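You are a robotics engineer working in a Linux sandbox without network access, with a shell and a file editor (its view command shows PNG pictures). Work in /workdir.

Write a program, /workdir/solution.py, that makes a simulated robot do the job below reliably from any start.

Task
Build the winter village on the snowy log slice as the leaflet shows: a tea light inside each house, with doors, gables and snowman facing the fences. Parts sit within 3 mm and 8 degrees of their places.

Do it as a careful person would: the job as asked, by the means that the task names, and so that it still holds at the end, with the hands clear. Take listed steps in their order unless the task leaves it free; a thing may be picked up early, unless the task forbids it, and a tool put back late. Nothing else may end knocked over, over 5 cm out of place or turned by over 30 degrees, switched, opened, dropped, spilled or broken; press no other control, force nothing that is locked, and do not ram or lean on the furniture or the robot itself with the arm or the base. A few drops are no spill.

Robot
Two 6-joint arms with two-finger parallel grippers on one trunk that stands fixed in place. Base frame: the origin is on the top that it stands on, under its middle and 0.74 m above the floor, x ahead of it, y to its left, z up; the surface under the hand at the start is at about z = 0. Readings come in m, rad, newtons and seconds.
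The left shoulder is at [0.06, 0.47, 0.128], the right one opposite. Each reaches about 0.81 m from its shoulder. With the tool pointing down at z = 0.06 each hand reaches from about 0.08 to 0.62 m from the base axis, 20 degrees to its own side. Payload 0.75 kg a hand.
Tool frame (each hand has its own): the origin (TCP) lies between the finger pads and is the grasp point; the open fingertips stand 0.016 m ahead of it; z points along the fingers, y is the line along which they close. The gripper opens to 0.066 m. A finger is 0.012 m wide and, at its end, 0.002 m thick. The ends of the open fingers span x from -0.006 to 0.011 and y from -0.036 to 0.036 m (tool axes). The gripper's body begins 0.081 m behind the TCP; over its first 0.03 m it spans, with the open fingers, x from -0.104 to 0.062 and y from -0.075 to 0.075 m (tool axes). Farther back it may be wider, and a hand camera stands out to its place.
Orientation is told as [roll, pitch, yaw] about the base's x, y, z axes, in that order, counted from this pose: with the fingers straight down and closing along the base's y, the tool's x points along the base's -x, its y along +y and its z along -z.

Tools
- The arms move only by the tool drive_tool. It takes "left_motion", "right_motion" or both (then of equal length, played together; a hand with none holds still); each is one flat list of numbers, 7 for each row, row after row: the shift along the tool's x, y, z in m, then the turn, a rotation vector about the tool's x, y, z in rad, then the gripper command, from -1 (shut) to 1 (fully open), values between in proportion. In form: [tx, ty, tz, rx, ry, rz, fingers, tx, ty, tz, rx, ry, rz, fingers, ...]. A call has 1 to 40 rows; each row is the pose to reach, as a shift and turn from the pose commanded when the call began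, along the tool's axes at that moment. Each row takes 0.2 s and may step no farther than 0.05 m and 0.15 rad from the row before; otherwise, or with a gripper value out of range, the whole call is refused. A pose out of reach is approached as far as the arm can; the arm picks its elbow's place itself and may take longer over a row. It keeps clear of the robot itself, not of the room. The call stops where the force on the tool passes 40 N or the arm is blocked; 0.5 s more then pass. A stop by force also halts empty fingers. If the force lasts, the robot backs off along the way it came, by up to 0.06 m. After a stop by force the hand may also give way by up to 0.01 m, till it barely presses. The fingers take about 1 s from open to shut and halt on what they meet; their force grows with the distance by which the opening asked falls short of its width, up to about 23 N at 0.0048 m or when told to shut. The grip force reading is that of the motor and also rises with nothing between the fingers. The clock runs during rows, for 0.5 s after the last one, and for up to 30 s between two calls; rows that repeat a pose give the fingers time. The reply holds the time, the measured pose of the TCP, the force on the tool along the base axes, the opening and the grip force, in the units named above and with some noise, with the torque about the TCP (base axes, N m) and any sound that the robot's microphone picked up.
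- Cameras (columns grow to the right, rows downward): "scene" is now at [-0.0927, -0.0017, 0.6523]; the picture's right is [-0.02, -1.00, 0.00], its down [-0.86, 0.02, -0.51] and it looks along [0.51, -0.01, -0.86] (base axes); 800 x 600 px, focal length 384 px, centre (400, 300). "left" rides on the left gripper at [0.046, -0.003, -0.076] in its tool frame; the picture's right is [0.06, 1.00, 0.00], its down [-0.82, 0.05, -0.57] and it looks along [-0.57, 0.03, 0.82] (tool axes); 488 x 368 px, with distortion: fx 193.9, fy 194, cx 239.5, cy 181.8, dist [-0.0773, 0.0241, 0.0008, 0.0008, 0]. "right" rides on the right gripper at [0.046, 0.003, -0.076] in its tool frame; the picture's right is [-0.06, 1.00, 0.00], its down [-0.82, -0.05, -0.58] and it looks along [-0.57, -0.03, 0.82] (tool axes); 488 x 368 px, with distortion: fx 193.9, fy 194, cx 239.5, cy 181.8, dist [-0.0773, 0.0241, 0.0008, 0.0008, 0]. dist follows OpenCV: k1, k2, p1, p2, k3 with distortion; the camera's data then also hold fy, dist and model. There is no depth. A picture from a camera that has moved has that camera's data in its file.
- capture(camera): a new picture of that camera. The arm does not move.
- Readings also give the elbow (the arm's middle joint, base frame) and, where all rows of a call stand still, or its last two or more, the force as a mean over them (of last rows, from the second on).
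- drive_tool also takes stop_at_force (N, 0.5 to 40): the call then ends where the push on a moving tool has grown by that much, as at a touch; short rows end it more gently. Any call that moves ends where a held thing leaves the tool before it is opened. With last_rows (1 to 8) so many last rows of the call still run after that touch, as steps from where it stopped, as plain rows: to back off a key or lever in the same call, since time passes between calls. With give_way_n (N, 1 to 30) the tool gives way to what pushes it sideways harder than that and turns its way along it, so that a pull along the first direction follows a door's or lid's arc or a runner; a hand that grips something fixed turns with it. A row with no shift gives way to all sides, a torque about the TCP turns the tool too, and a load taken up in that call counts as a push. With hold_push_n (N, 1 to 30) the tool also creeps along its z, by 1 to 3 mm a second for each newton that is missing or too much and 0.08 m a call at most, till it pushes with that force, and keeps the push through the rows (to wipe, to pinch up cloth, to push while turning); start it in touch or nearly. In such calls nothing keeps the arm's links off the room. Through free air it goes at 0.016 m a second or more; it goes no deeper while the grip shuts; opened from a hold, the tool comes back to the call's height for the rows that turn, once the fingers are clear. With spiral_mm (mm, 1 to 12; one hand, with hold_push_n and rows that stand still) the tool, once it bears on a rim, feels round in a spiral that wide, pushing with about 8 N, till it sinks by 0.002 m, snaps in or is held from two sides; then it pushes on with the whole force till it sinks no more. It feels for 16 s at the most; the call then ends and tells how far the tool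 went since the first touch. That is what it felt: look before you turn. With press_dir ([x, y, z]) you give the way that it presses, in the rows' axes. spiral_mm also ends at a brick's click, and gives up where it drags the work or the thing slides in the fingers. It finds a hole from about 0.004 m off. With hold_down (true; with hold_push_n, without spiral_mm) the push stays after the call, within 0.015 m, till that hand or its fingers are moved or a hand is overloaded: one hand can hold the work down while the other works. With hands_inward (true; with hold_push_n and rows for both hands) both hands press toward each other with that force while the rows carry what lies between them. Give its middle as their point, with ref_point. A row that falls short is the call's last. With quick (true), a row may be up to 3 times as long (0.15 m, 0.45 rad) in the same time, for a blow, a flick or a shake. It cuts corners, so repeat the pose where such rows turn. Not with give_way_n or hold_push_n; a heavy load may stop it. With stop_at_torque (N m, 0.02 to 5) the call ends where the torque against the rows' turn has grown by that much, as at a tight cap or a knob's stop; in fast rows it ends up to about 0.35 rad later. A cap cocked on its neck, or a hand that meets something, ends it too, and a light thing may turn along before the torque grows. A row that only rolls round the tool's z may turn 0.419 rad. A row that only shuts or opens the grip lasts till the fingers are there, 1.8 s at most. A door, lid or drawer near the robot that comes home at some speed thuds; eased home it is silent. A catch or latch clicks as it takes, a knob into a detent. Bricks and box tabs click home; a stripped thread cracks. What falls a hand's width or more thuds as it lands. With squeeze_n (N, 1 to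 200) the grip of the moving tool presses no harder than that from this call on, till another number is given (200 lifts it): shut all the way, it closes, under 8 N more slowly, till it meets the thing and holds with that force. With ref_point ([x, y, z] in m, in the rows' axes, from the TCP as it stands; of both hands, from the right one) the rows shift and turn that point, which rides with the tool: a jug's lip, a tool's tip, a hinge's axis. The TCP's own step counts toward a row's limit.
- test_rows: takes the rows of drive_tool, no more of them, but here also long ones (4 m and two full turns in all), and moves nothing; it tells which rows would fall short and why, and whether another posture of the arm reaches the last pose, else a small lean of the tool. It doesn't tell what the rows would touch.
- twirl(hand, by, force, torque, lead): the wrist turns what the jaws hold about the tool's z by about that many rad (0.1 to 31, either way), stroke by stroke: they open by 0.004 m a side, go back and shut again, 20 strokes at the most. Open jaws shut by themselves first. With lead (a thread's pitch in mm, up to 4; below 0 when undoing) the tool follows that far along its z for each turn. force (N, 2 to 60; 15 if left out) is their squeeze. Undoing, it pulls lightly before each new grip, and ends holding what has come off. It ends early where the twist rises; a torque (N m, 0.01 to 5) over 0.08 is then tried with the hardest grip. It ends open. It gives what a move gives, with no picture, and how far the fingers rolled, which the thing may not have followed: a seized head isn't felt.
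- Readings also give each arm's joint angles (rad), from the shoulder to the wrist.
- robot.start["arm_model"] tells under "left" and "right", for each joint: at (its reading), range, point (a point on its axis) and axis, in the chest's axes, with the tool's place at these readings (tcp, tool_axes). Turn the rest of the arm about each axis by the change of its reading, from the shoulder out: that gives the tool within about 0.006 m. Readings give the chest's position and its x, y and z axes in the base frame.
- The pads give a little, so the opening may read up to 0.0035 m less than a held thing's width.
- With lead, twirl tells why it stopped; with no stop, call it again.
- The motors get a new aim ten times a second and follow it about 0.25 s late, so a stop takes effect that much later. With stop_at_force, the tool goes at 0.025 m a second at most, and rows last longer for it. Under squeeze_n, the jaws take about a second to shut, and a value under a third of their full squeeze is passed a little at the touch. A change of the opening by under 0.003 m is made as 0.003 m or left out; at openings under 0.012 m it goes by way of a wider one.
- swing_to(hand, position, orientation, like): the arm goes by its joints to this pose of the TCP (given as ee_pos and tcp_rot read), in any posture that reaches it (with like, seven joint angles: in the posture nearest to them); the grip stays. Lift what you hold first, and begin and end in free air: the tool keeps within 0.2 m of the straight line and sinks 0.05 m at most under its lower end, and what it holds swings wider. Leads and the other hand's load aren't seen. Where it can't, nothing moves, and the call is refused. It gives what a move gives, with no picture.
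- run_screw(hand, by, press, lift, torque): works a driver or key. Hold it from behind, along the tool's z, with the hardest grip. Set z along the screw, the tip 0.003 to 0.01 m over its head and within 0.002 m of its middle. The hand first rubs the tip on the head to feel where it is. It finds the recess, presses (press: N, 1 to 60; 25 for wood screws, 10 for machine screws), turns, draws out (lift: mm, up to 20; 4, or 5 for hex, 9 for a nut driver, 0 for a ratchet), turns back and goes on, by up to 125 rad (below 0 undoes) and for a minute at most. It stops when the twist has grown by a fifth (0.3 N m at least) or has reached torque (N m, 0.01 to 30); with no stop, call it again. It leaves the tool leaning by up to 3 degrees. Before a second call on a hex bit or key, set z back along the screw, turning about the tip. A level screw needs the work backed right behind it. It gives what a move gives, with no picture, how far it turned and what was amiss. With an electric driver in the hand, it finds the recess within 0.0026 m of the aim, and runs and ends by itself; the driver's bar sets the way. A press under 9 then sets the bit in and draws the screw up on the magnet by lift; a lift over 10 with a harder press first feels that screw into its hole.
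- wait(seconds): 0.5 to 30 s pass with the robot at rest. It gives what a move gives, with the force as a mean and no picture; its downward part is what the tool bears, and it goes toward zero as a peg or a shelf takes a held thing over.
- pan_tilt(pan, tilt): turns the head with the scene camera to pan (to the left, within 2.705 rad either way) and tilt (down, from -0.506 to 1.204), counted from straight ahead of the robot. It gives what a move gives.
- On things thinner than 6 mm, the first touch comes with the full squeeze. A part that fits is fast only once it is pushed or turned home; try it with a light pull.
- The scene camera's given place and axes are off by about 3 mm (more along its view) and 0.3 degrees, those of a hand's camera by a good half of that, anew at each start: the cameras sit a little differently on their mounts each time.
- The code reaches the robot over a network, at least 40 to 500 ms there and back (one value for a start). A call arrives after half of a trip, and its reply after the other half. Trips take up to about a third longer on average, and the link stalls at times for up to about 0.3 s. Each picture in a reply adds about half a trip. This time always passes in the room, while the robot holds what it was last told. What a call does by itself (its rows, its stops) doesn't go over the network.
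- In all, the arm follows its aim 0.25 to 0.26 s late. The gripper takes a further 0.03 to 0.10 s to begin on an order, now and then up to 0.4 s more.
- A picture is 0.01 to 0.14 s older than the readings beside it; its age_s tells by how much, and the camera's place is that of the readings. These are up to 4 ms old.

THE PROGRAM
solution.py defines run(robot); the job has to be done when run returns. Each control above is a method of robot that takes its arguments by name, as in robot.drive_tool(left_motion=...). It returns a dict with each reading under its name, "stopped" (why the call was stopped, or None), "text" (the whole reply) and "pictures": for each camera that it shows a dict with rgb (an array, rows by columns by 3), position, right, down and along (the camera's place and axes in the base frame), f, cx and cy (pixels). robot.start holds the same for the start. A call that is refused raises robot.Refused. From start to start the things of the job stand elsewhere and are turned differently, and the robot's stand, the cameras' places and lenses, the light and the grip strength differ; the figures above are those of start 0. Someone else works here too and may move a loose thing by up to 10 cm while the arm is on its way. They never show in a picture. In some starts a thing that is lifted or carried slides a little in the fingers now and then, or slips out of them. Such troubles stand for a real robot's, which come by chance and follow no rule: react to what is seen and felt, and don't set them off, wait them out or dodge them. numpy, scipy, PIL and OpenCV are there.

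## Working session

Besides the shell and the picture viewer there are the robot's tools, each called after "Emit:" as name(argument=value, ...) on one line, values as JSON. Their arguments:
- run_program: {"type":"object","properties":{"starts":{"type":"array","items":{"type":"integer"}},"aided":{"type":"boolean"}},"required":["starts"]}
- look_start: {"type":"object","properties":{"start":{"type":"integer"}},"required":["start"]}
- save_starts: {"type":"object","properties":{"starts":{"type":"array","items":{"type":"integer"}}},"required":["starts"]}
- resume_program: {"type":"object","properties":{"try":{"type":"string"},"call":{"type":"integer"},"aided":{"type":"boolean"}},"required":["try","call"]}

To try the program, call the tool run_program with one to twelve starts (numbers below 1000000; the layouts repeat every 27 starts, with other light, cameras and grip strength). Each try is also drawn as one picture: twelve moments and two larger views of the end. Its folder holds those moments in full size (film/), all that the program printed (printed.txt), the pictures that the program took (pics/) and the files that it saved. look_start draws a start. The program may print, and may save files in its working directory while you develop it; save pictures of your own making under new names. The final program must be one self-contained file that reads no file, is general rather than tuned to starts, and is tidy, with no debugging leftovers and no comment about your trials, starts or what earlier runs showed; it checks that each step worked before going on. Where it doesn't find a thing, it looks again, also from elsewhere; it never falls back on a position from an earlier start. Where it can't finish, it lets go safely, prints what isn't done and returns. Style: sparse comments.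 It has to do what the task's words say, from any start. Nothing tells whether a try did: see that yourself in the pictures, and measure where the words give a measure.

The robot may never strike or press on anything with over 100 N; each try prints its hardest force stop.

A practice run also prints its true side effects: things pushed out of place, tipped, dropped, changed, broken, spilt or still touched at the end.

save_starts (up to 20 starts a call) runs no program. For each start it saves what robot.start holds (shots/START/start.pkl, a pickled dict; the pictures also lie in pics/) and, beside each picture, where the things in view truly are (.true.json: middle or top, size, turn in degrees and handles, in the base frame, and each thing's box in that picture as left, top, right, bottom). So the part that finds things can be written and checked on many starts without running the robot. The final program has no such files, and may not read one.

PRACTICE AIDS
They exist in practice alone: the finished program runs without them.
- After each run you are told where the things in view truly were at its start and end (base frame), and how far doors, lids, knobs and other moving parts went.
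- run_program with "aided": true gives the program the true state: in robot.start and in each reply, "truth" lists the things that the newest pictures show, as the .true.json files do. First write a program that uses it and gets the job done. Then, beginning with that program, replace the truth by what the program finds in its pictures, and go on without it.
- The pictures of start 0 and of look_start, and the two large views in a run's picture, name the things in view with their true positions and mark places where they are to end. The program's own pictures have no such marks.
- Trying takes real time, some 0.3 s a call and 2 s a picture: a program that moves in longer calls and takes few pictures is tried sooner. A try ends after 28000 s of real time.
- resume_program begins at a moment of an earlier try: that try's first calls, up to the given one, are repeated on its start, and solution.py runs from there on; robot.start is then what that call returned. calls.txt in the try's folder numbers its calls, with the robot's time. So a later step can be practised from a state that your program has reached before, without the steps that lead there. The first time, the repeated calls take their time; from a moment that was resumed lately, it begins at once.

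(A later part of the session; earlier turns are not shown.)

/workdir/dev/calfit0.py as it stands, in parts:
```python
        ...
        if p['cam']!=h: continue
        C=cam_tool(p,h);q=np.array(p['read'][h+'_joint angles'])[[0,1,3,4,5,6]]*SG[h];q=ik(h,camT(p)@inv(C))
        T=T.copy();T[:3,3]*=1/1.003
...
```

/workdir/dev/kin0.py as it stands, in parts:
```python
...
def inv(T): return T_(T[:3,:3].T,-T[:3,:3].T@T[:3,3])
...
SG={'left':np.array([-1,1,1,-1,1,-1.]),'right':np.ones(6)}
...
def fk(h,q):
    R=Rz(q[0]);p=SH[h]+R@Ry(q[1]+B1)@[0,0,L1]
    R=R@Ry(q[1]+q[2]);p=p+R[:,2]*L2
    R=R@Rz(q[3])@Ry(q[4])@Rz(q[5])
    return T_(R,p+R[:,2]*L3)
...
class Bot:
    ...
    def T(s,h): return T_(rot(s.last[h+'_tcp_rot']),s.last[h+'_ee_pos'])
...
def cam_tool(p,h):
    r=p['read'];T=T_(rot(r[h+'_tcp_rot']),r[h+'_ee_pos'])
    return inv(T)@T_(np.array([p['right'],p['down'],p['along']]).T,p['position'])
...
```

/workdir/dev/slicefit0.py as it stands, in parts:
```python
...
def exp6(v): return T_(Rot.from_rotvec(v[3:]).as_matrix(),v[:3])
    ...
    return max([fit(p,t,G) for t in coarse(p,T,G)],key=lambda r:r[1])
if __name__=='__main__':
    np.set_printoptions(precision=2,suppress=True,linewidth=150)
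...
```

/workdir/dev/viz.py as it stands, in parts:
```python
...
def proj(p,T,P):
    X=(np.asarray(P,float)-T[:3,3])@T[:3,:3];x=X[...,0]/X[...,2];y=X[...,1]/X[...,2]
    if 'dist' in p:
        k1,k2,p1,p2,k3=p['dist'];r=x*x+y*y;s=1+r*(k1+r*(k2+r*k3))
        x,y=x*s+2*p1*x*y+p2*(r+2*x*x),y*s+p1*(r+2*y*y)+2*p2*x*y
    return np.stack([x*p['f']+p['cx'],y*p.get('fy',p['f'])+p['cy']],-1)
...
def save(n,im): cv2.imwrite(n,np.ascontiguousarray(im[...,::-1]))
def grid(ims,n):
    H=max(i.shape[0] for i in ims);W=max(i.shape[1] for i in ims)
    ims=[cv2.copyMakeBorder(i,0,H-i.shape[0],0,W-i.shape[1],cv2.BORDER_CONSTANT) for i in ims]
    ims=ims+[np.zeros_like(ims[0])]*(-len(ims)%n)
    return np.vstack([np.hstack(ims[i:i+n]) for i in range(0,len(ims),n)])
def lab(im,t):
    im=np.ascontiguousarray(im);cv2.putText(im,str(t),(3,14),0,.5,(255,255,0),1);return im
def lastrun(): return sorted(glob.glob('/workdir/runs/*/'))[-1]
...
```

View /tmp/a.png

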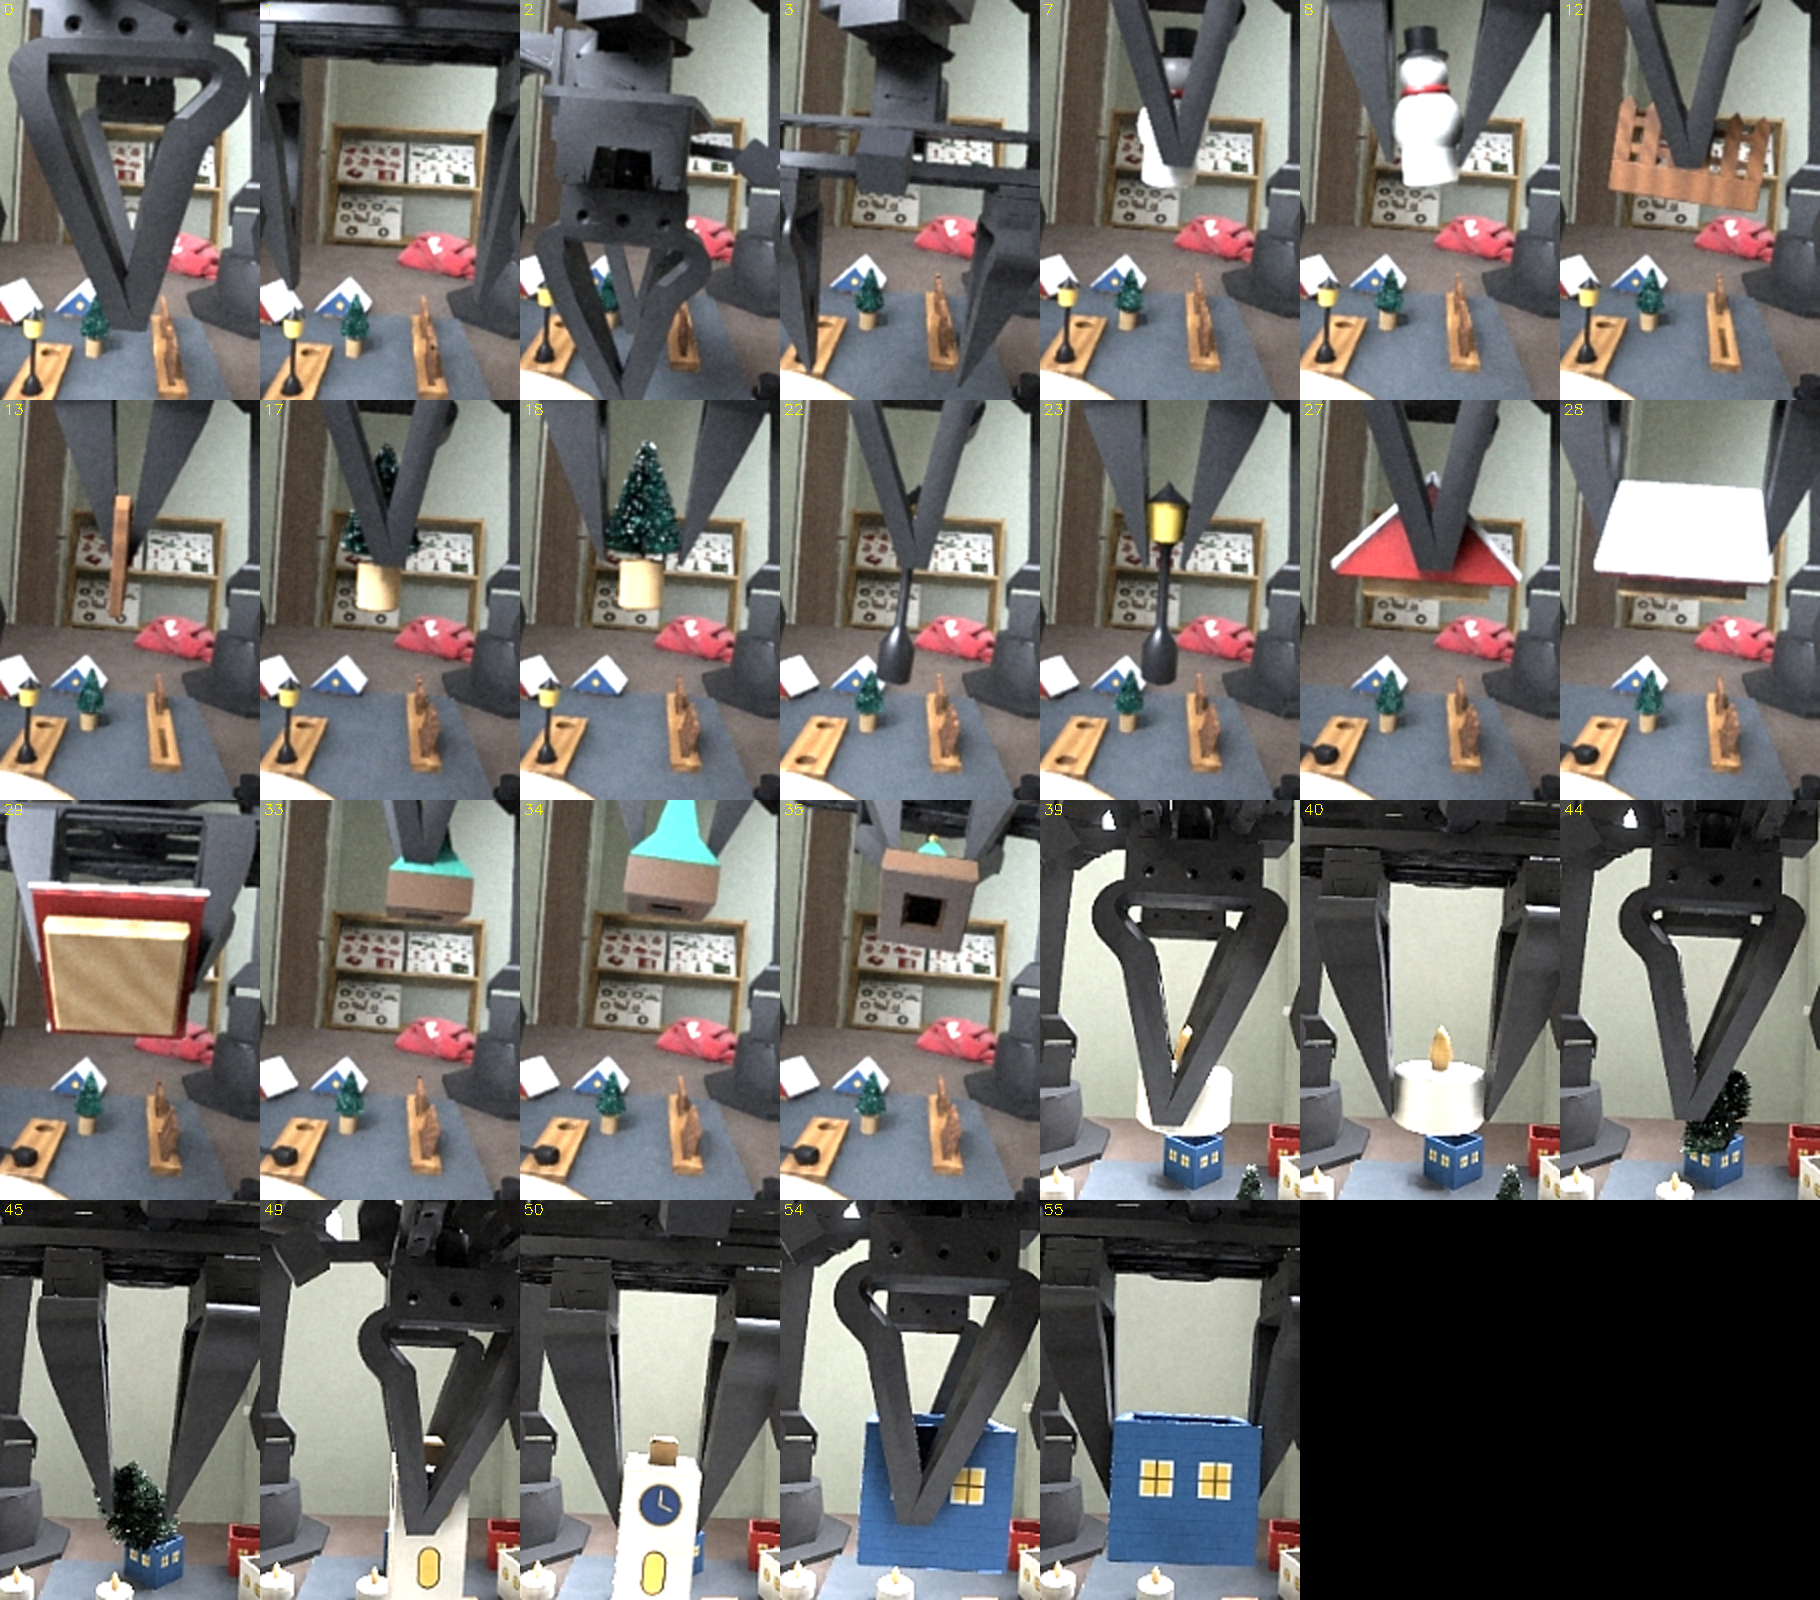

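View /tmp/b.png

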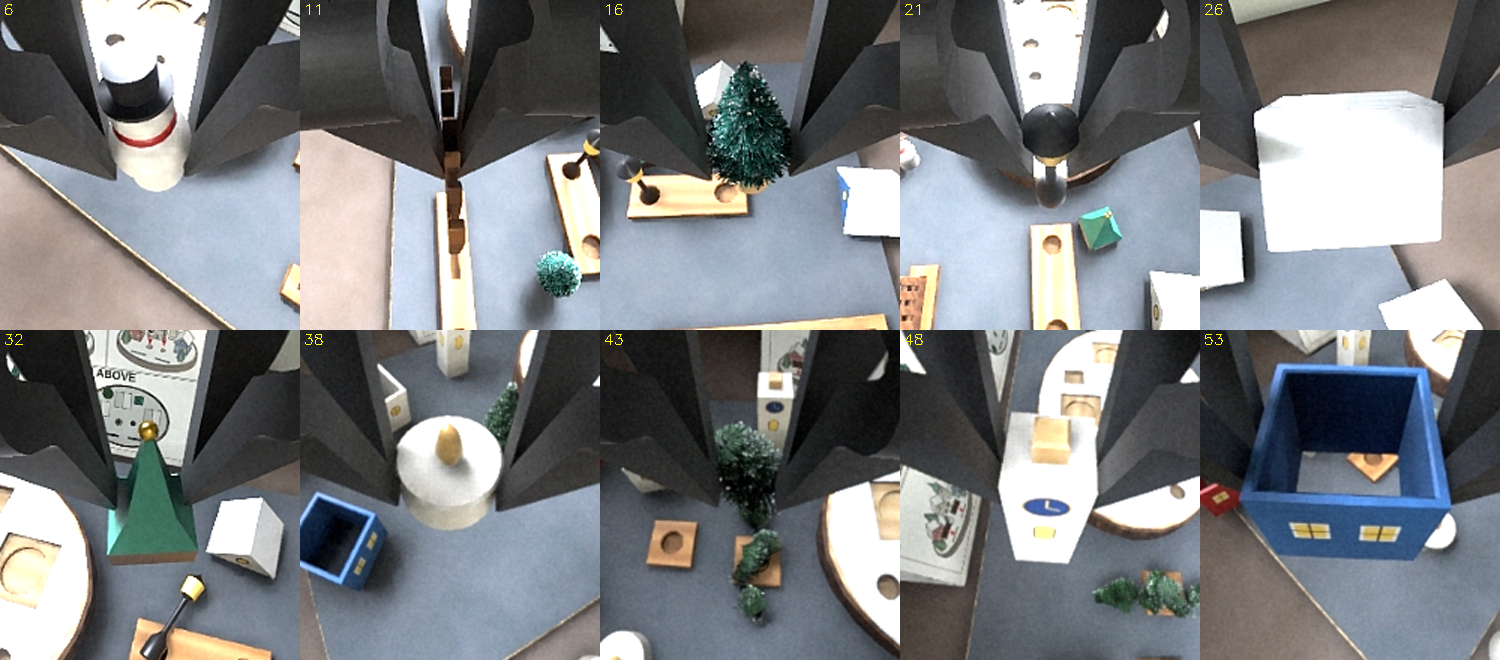

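```bash
cd /workdir
cd dev; python3 - <<'E'
from viz import *
d=pickle.load(open(lastrun()+'data.pkl','rb'))['pics']
f=lambda im,s:cv2.resize(np.ascontiguousarray((np.clip(im/255.*1.5,0,1)*255).astype(np.uint8)),None,fx=s,fy=s,interpolation=cv2.INTER_CUBIC)
ims=[lab(f(d[i]['rgb'][::-1,::-1][60:300,130:370],1.6),i) for i in (14,15,41,42,30)]
save(f'/tmp/a.png',grid(ims,5))
E
```

```text
(no output)
```

View /tmp/a.png

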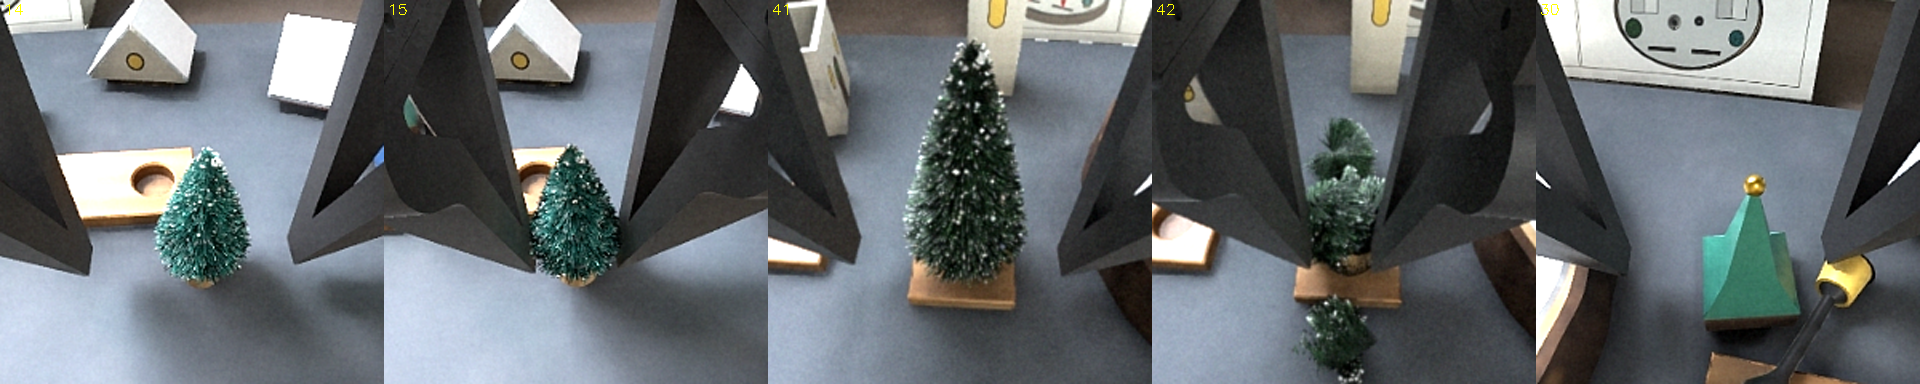

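```bash
cd /workdir/dev; cat > meas0.py <<'E'
from slicefit0 import *
OFF={'left':np.radians([0.81,0.26,-0.85,-1.36,0.93,4.55]),'right':np.radians([-0.17,-0.85,0.64,1.46,-1.47,-1.17])}
CM={'left':np.r_[np.array([2.02,1.1,-1.49])/1e3,np.radians([.05,0,0])],'right':np.r_[np.array([.25,-2.59,.41])/1e3,np.radians([-.17,.03,0])]}
def tool(p,h): return fk(h,np.array(p['read'][h+'_joint angles'])[[0,1,3,4,5,6]]*SG[h]+OFF[h])
def camw(p): h=p['cam'];return tool(p,h)@cam_tool(p,h)@exp6(CM[h])
def side(p,axis,off,u0,u1,z0,z1,s=6,gain=1.5):
    H=tool(p,'left' if p['cam']=='right' else 'right');T=inv(H)@camw(p)
    us=np.arange(u0,u1,1/s);zs=np.arange(z0,z1,1/s);U,Z=np.meshgrid(us,zs)
    P=np.zeros(U.shape+(3,));P[...,axis]=U;P[...,2]=Z;P[...,1-axis]=off*np.sign(T[1-axis,3])
    uv=proj(p,T,P/1000).astype(np.float32)
    im=np.clip(cv2.remap(p['rgb'],uv[...,0],uv[...,1],cv2.INTER_CUBIC)*gain,0,255).astype(np.uint8);o=im.copy()
    for u in range(-200,200,10):
        cv2.line(o,(int((u-u0)*s),0),(int((u-u0)*s),5000),(0,255,255));cv2.line(o,(0,int((u-z0)*s)),(5000,int((u-z0)*s)),(0,255,255))
    im=cv2.addWeighted(im,.65,o,.35,0)
    for u in range(-200,200,10):
        cv2.putText(im,str(u),(int((u-u0)*s)+2,12),0,.4,(255,255,0));cv2.putText(im,str(u),(0,int((u-z0)*s)-2),0,.4,(255,255,0))
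    return im
if __name__=='__main__':
    d=pickle.load(open('/workdir/runs/008_start1/data.pkl','rb'))['pics']
    a=[side(d[8],1,0,-22,22,-40,35,8,1.1),side(d[18],1,0,-22,22,-40,35,8),side(d[23],1,0,-17,17,-18,67,8),side(d[12],0,2,-35,35,-20,35,8),side(d[40],1,0,-23,23,-25,30,8,1.)]
    b=[side(d[27],0,24,-35,35,-25,30,8,1.2),side(d[34],1,14.5,-20,20,-30,35,8,1.2),side(d[50],1,13,-20,20,-20,55,8,1.),side(d[55],1,24,-30,30,-20,40,8),side(d[28],1,20,-32,32,-25,30,8,1.)]
    pad=lambda L:np.hstack([cv2.copyMakeBorder(i,0,680-i.shape[0],0,4,0) for i in L])
    save('/tmp/a.png',grid([pad(a),pad(b)[:610]],1)[:1290])
E
python3 meas0.py
```

```text
(no output)
```

View /tmp/a.png

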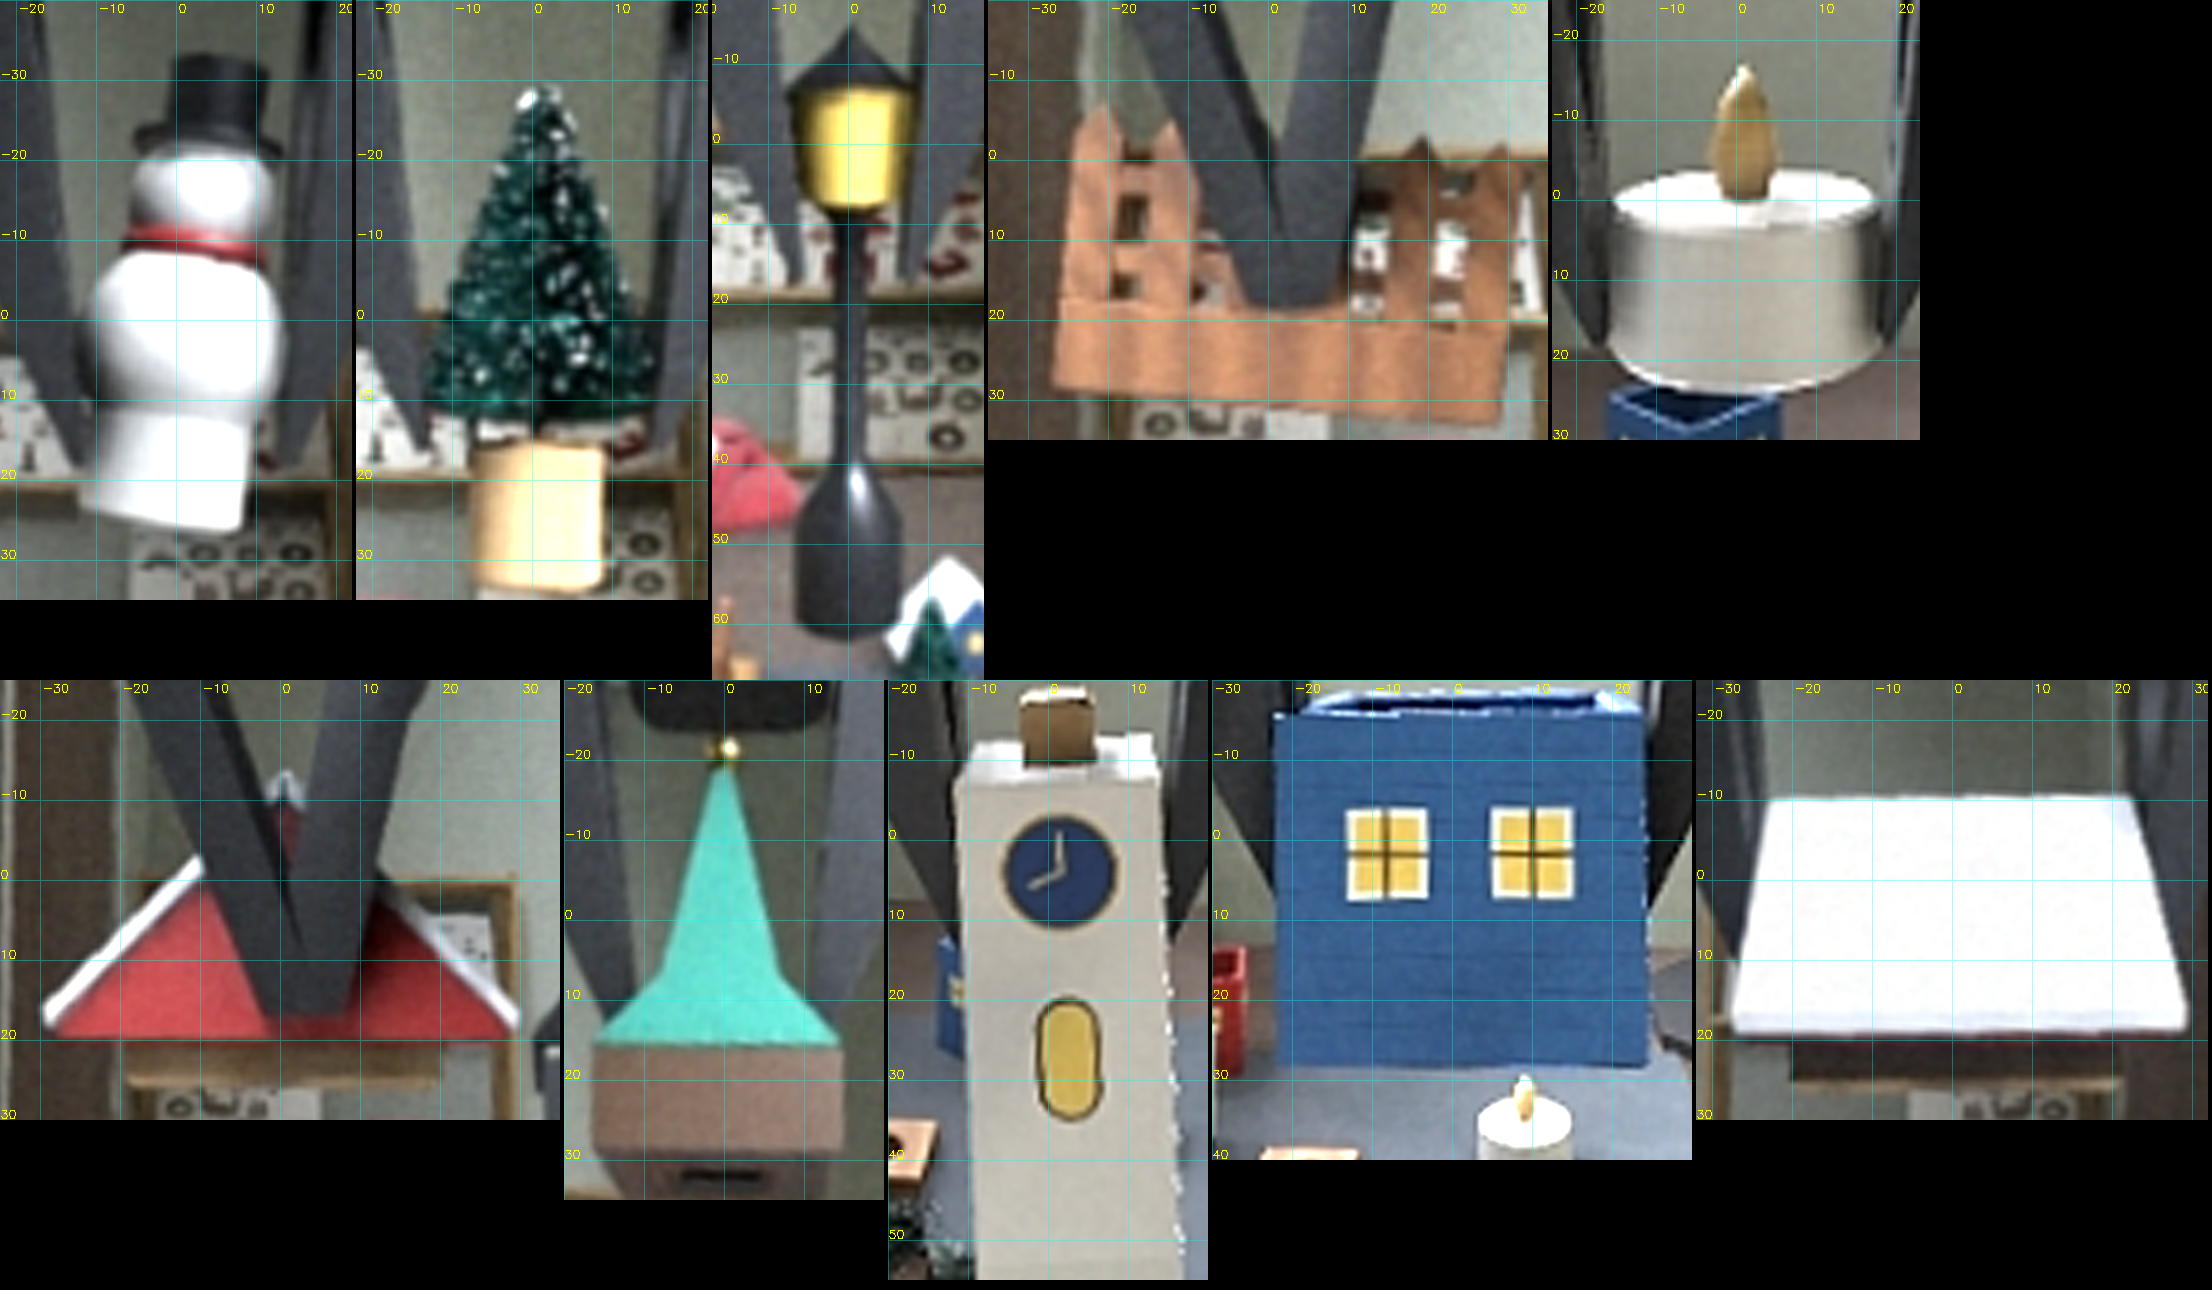

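```bash
cd /workdir/dev; python3 - <<'E'
from meas0 import *
d=pickle.load(open('/workdir/runs/008_start1/data.pkl','rb'))['pics']
e=pickle.load(open('/workdir/runs/007_start1/data.pkl','rb'))['pics']
a=[side(d[39],0,17,-50,70,-115,25,4.5,2.5),side(d[40],1,0,-70,70,-115,25,4.5,2.5),side(e[76],0,0,-130,80,-230,25,2.5,2),side(e[78],1,0,-90,90,-230,25,2.5,2)]
save('/tmp/a.png',np.hstack([i[:630] for i in a]))
E
```

```text
(no output)
```

View /tmp/a.png

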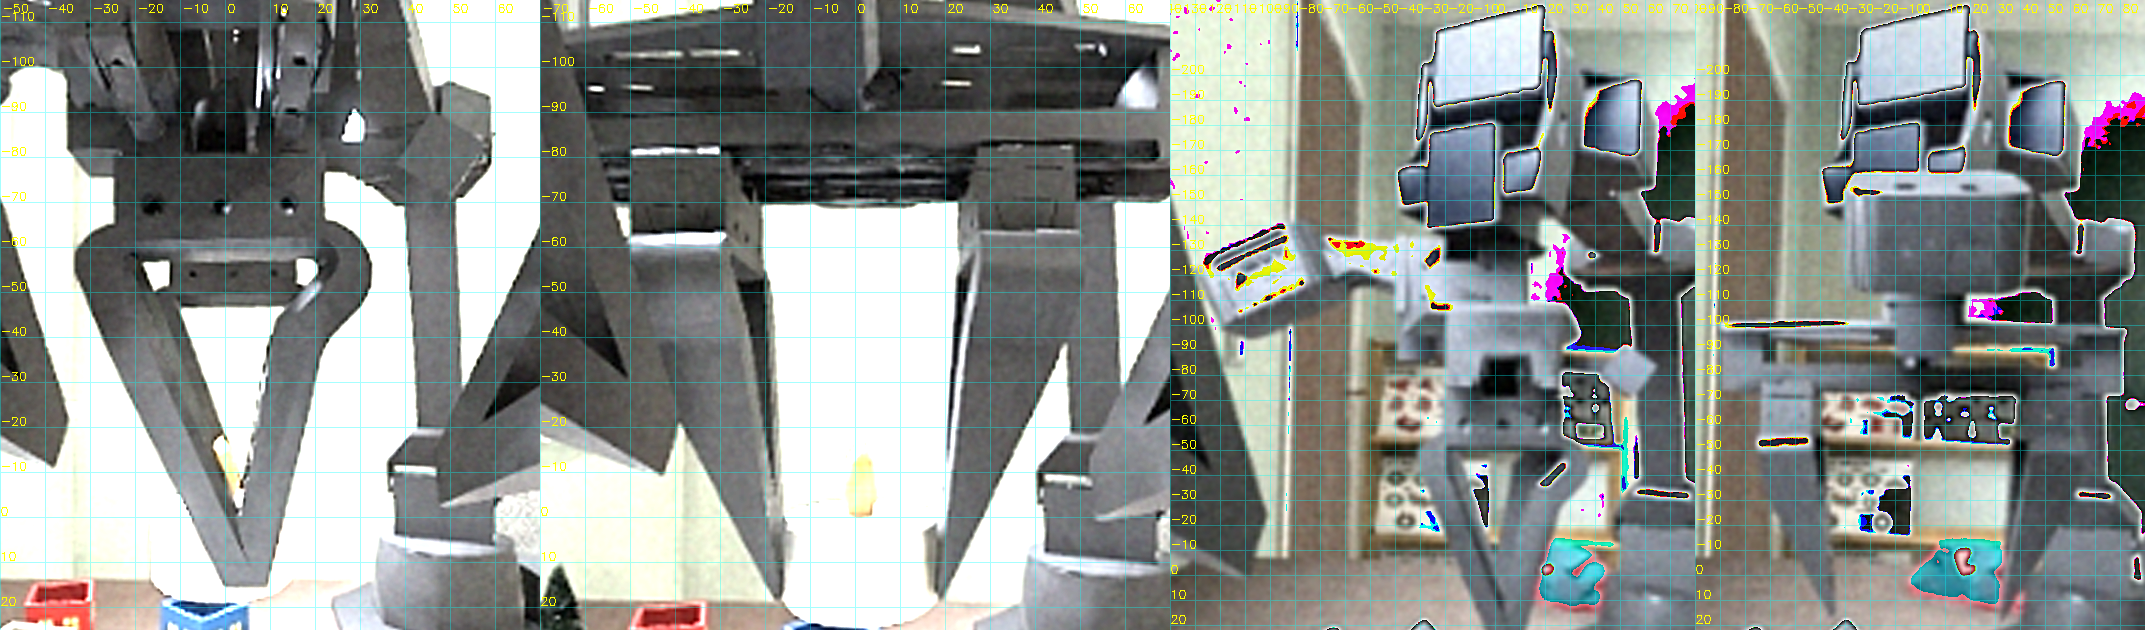

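```bash
cd /workdir && ls -la . dev runs && cat dev/kin0.py && cat dev/viz.py
```

```text
.:
total 44
drwxr-xr-x  7 agent agent 4096 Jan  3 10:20 .
drwxr-xr-x 22 root  root  4096 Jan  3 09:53 ..
drwxr-xr-x  3 agent agent 4096 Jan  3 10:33 dev
drwxr-xr-x  2 agent agent 4096 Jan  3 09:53 pics
drwxr-xr-x  8 agent agent 4096 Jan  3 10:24 runs
drwxr-xr-x 33 agent agent 4096 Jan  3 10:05 shots
-rw-r--r--  1 agent agent 2579 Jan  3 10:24 solution.py
drwxr-xr-x  3 agent agent 4096 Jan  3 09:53 start0
-rw-r--r--  1 agent agent  548 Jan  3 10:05 summ.py
-rw-r--r--  1 agent agent  619 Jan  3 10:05 tab.py

dev:
total 36
drwxr-xr-x 3 agent agent 4096 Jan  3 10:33 .
drwxr-xr-x 7 agent agent 4096 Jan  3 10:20 ..
drwxr-xr-x 2 agent agent 4096 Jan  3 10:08 __pycache__
-rw-r--r-- 1 agent agent 1049 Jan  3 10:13 calfit0.py
-rw-r--r-- 1 agent agent 3822 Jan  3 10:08 kin0.py
-rw-r--r-- 1 agent agent 1875 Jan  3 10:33 meas0.py
-rw-r--r-- 1 agent agent 4275 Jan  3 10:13 slicefit0.py
-rw-r--r-- 1 agent agent 1634 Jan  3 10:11 viz.py

runs:
total 32
drwxr-xr-x 8 agent agent 4096 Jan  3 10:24 .
drwxr-xr-x 7 agent agent 4096 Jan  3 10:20 ..
drwxr-xr-x 3 agent agent 4096 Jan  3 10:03 002_start1
drwxr-xr-x 4 agent agent 4096 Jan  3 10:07 004_start1
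drwxr-xr-x 4 agent agent 4096 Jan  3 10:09 005_start1
drwxr-xr-x 4 agent agent 4096 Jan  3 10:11 006_start1
drwxr-xr-x 4 agent agent 4096 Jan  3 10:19 007_start1
drwxr-xr-x 4 agent agent 4096 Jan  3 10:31 008_start1
import numpy as np, pickle, time, os
from scipy.spatial.transform import Rotation as Rot
R0=np.diag([-1.,1,-1])
def rot(rpy): return Rot.from_euler('xyz',rpy).as_matrix()@R0
def rpy(R): return Rot.from_matrix(R@R0).as_euler('xyz')
def T_(R,p):
    T=np.eye(4);T[:3,:3]=R;T[:3,3]=p;return T
def inv(T): return T_(T[:3,:3].T,-T[:3,:3].T@T[:3,3])
def Rz(a): c,s=np.cos(a),np.sin(a); return np.array([[c,-s,0],[s,c,0],[0,0,1]])
def Ry(a): c,s=np.cos(a),np.sin(a); return np.array([[c,0,s],[0,1,0],[-s,0,c]])
def Rx(a): c,s=np.cos(a),np.sin(a); return np.array([[1,0,0],[0,c,-s],[0,s,c]])
L1,B1,L2,L3=np.hypot(.3,.05955),np.arctan2(.05955,.3),.3,.1997
SH={'left':np.array([.06,.47,.1281]),'right':np.array([.06,-.47,.1281])}
SG={'left':np.array([-1,1,1,-1,1,-1.]),'right':np.ones(6)}
LO=np.array([-3.054,-1.815,.035,-3.054,-1.8326,-3.054]);HI=np.array([3.054,1.2217,3.107,3.054,2.199,3.054])
def fk(h,q):
    R=Rz(q[0]);p=SH[h]+R@Ry(q[1]+B1)@[0,0,L1]
    R=R@Ry(q[1]+q[2]);p=p+R[:,2]*L2
    R=R@Rz(q[3])@Ry(q[4])@Rz(q[5])
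    return T_(R,p+R[:,2]*L3)
def ik(h,T,near=None):
    w=T[:3,3]-T[:3,2]*L3-SH[h]
    q0=np.arctan2(w[1],w[0]);r=np.hypot(w[0],w[1]);d=np.hypot(r,w[2])
    c=(d*d-L1*L1-L2*L2)/(2*L1*L2)
    if abs(c)>1: return None
    e=np.arccos(c);a=np.arctan2(r,w[2])-np.arctan2(L2*np.sin(e),L1+L2*c)
    M=(Rz(q0)@Ry(a+e)).T@T[:3,:3]
    q=np.array([q0,a-B1,e+B1,np.arctan2(M[1,2],M[0,2]),np.arccos(np.clip(M[2,2],-1,1)),np.arctan2(M[2,1],-M[2,0])])
    return q
def ok(q): return q is not None and (q>LO+.02).all() and (q<HI-.02).all()
class Bot:
    def __init__(s,robot):
        s.r=robot;s.last=robot.start;s.cmd={h:s.T(h) for h in SH};s.g={h:1 for h in SH};s.log=[];s.pics=[]
    def T(s,h): return T_(rot(s.last[h+'_tcp_rot']),s.last[h+'_ee_pos'])
    def q(s,h): return np.array(s.last[h+'_joint angles'])[[0,1,3,4,5,6]]*SG[h]
    def swing(s,h,T):
        q=ik(h,T)
        if not ok(q): print('unreachable',h,T[:3,3],q); return False
        like=np.insert(q*SG[h],2,0)
        try: s.last=s.r.swing_to(hand=h,position=T[:3,3].tolist(),orientation=rpy(T[:3,:3]).tolist(),like=like.tolist())
        except s.r.Refused as e: print('refused',e); return False
        s.cmd[h]=T.copy(); return True
    def rows(s,h,Ts,g=None,**k):
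        if g is not None: s.g[h]=g
        I=inv(s.cmd[h]);m=[]
        for T in Ts:
            D=I@T;m+=[*D[:3,3],*Rot.from_matrix(D[:3,:3]).as_rotvec(),s.g[h]]
        s.last=s.r.drive_tool(**{h+'_motion':[float(x) for x in m]},**k);s.cmd[h]=Ts[-1].copy()
        if s.last['stopped']: print('stopped',s.last['stopped'])
    def jmove(s,h,q,extra=0,step=.04,**k):
        q0=ik(h,s.cmd[h]);n=1
        while True:
            Ts=[fk(h,q0+(q-q0)*(i+1)/n) for i in range(n)]
            P=[s.cmd[h]]+Ts
            if all(np.linalg.norm(a[:3,3]-b[:3,3])<step and Rot.from_matrix(a[:3,:3].T@b[:3,:3]).magnitude()<.14 for a,b in zip(P,P[1:])): break
            n+=1
        Ts+=[Ts[-1]]*extra
        for i in range(0,len(Ts),20): s.rows(h,Ts[i:i+20],**k)
    def cap(s,c,tag=''):
        r=s.r.capture(camera=c);p=dict(r['pictures'][c]);p['cam']=c;p['tag']=tag
        p['read']={k:v for k,v in s.last.items() if k not in('pictures','text','truth')};p['truth']=r.get('truth');p['cmd']={h:s.cmd[h].copy() for h in SH}
        s.pics.append(p);return p
    def save(s): pickle.dump(dict(pics=s.pics,log=s.log),open('data.pkl','wb'))
def cam_tool(p,h):
    r=p['read'];T=T_(rot(r[h+'_tcp_rot']),r[h+'_ee_pos'])
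    return inv(T)@T_(np.array([p['right'],p['down'],p['along']]).T,p['position'])
def look(target,dist,yaw,pitch,drop=.3):
    """tool pose whose camera sees target `drop` rad off its axis towards the picture top"""
    R=Rz(yaw)@Ry(pitch)@R0
    a=np.radians(35)-drop
    d=R@[-np.sin(a),0,np.cos(a)]
    c=np.array(target)-d*dist
    return T_(R,c-R@[.046,0,-.076])
import numpy as np, cv2, pickle, glob, json
def camT(p):
    T=np.eye(4);R=np.array([p['right'],p['down'],p['along']]).T
    u,_,v=np.linalg.svd(R);T[:3,:3]=u@v;T[:3,3]=p['position'];return T
def proj(p,T,P):
    X=(np.asarray(P,float)-T[:3,3])@T[:3,:3];x=X[...,0]/X[...,2];y=X[...,1]/X[...,2]
    if 'dist' in p:
        k1,k2,p1,p2,k3=p['dist'];r=x*x+y*y;s=1+r*(k1+r*(k2+r*k3))
        x,y=x*s+2*p1*x*y+p2*(r+2*x*x),y*s+p1*(r+2*y*y)+2*p2*x*y
    return np.stack([x*p['f']+p['cx'],y*p.get('fy',p['f'])+p['cy']],-1)
def ortho(p,T,z,x0,x1,y0,y1,res):
    xs=np.arange(x1,x0,-res);ys=np.arange(y1,y0,-res)
    P=np.stack([*np.meshgrid(xs,ys,indexing='ij'),np.full((len(xs),len(ys)),z)],-1)
    uv=proj(p,T,P).astype(np.float32)
    return cv2.remap(p['rgb'],uv[...,0],uv[...,1],cv2.INTER_CUBIC)
def save(n,im): cv2.imwrite(n,np.ascontiguousarray(im[...,::-1]))
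def grid(ims,n):
    H=max(i.shape[0] for i in ims);W=max(i.shape[1] for i in ims)
    ims=[cv2.copyMakeBorder(i,0,H-i.shape[0],0,W-i.shape[1],cv2.BORDER_CONSTANT) for i in ims]
    ims=ims+[np.zeros_like(ims[0])]*(-len(ims)%n)
    return np.vstack([np.hstack(ims[i:i+n]) for i in range(0,len(ims),n)])
def lab(im,t):
    im=np.ascontiguousarray(im);cv2.putText(im,str(t),(3,14),0,.5,(255,255,0),1);return im
def lastrun(): return sorted(glob.glob('/workdir/runs/*/'))[-1]
def start(s): return pickle.load(open(f'/workdir/shots/{s}/start.pkl','rb'))
def truth(s):
    seen={}
    for c in ['scene','left','right']:
        for t in json.load(open(f'/workdir/shots/{s}/pics/000_{c}.true.json'))['things']: seen[(t['name'],tuple(t['centre']))]=t
    return list(seen.values())
```

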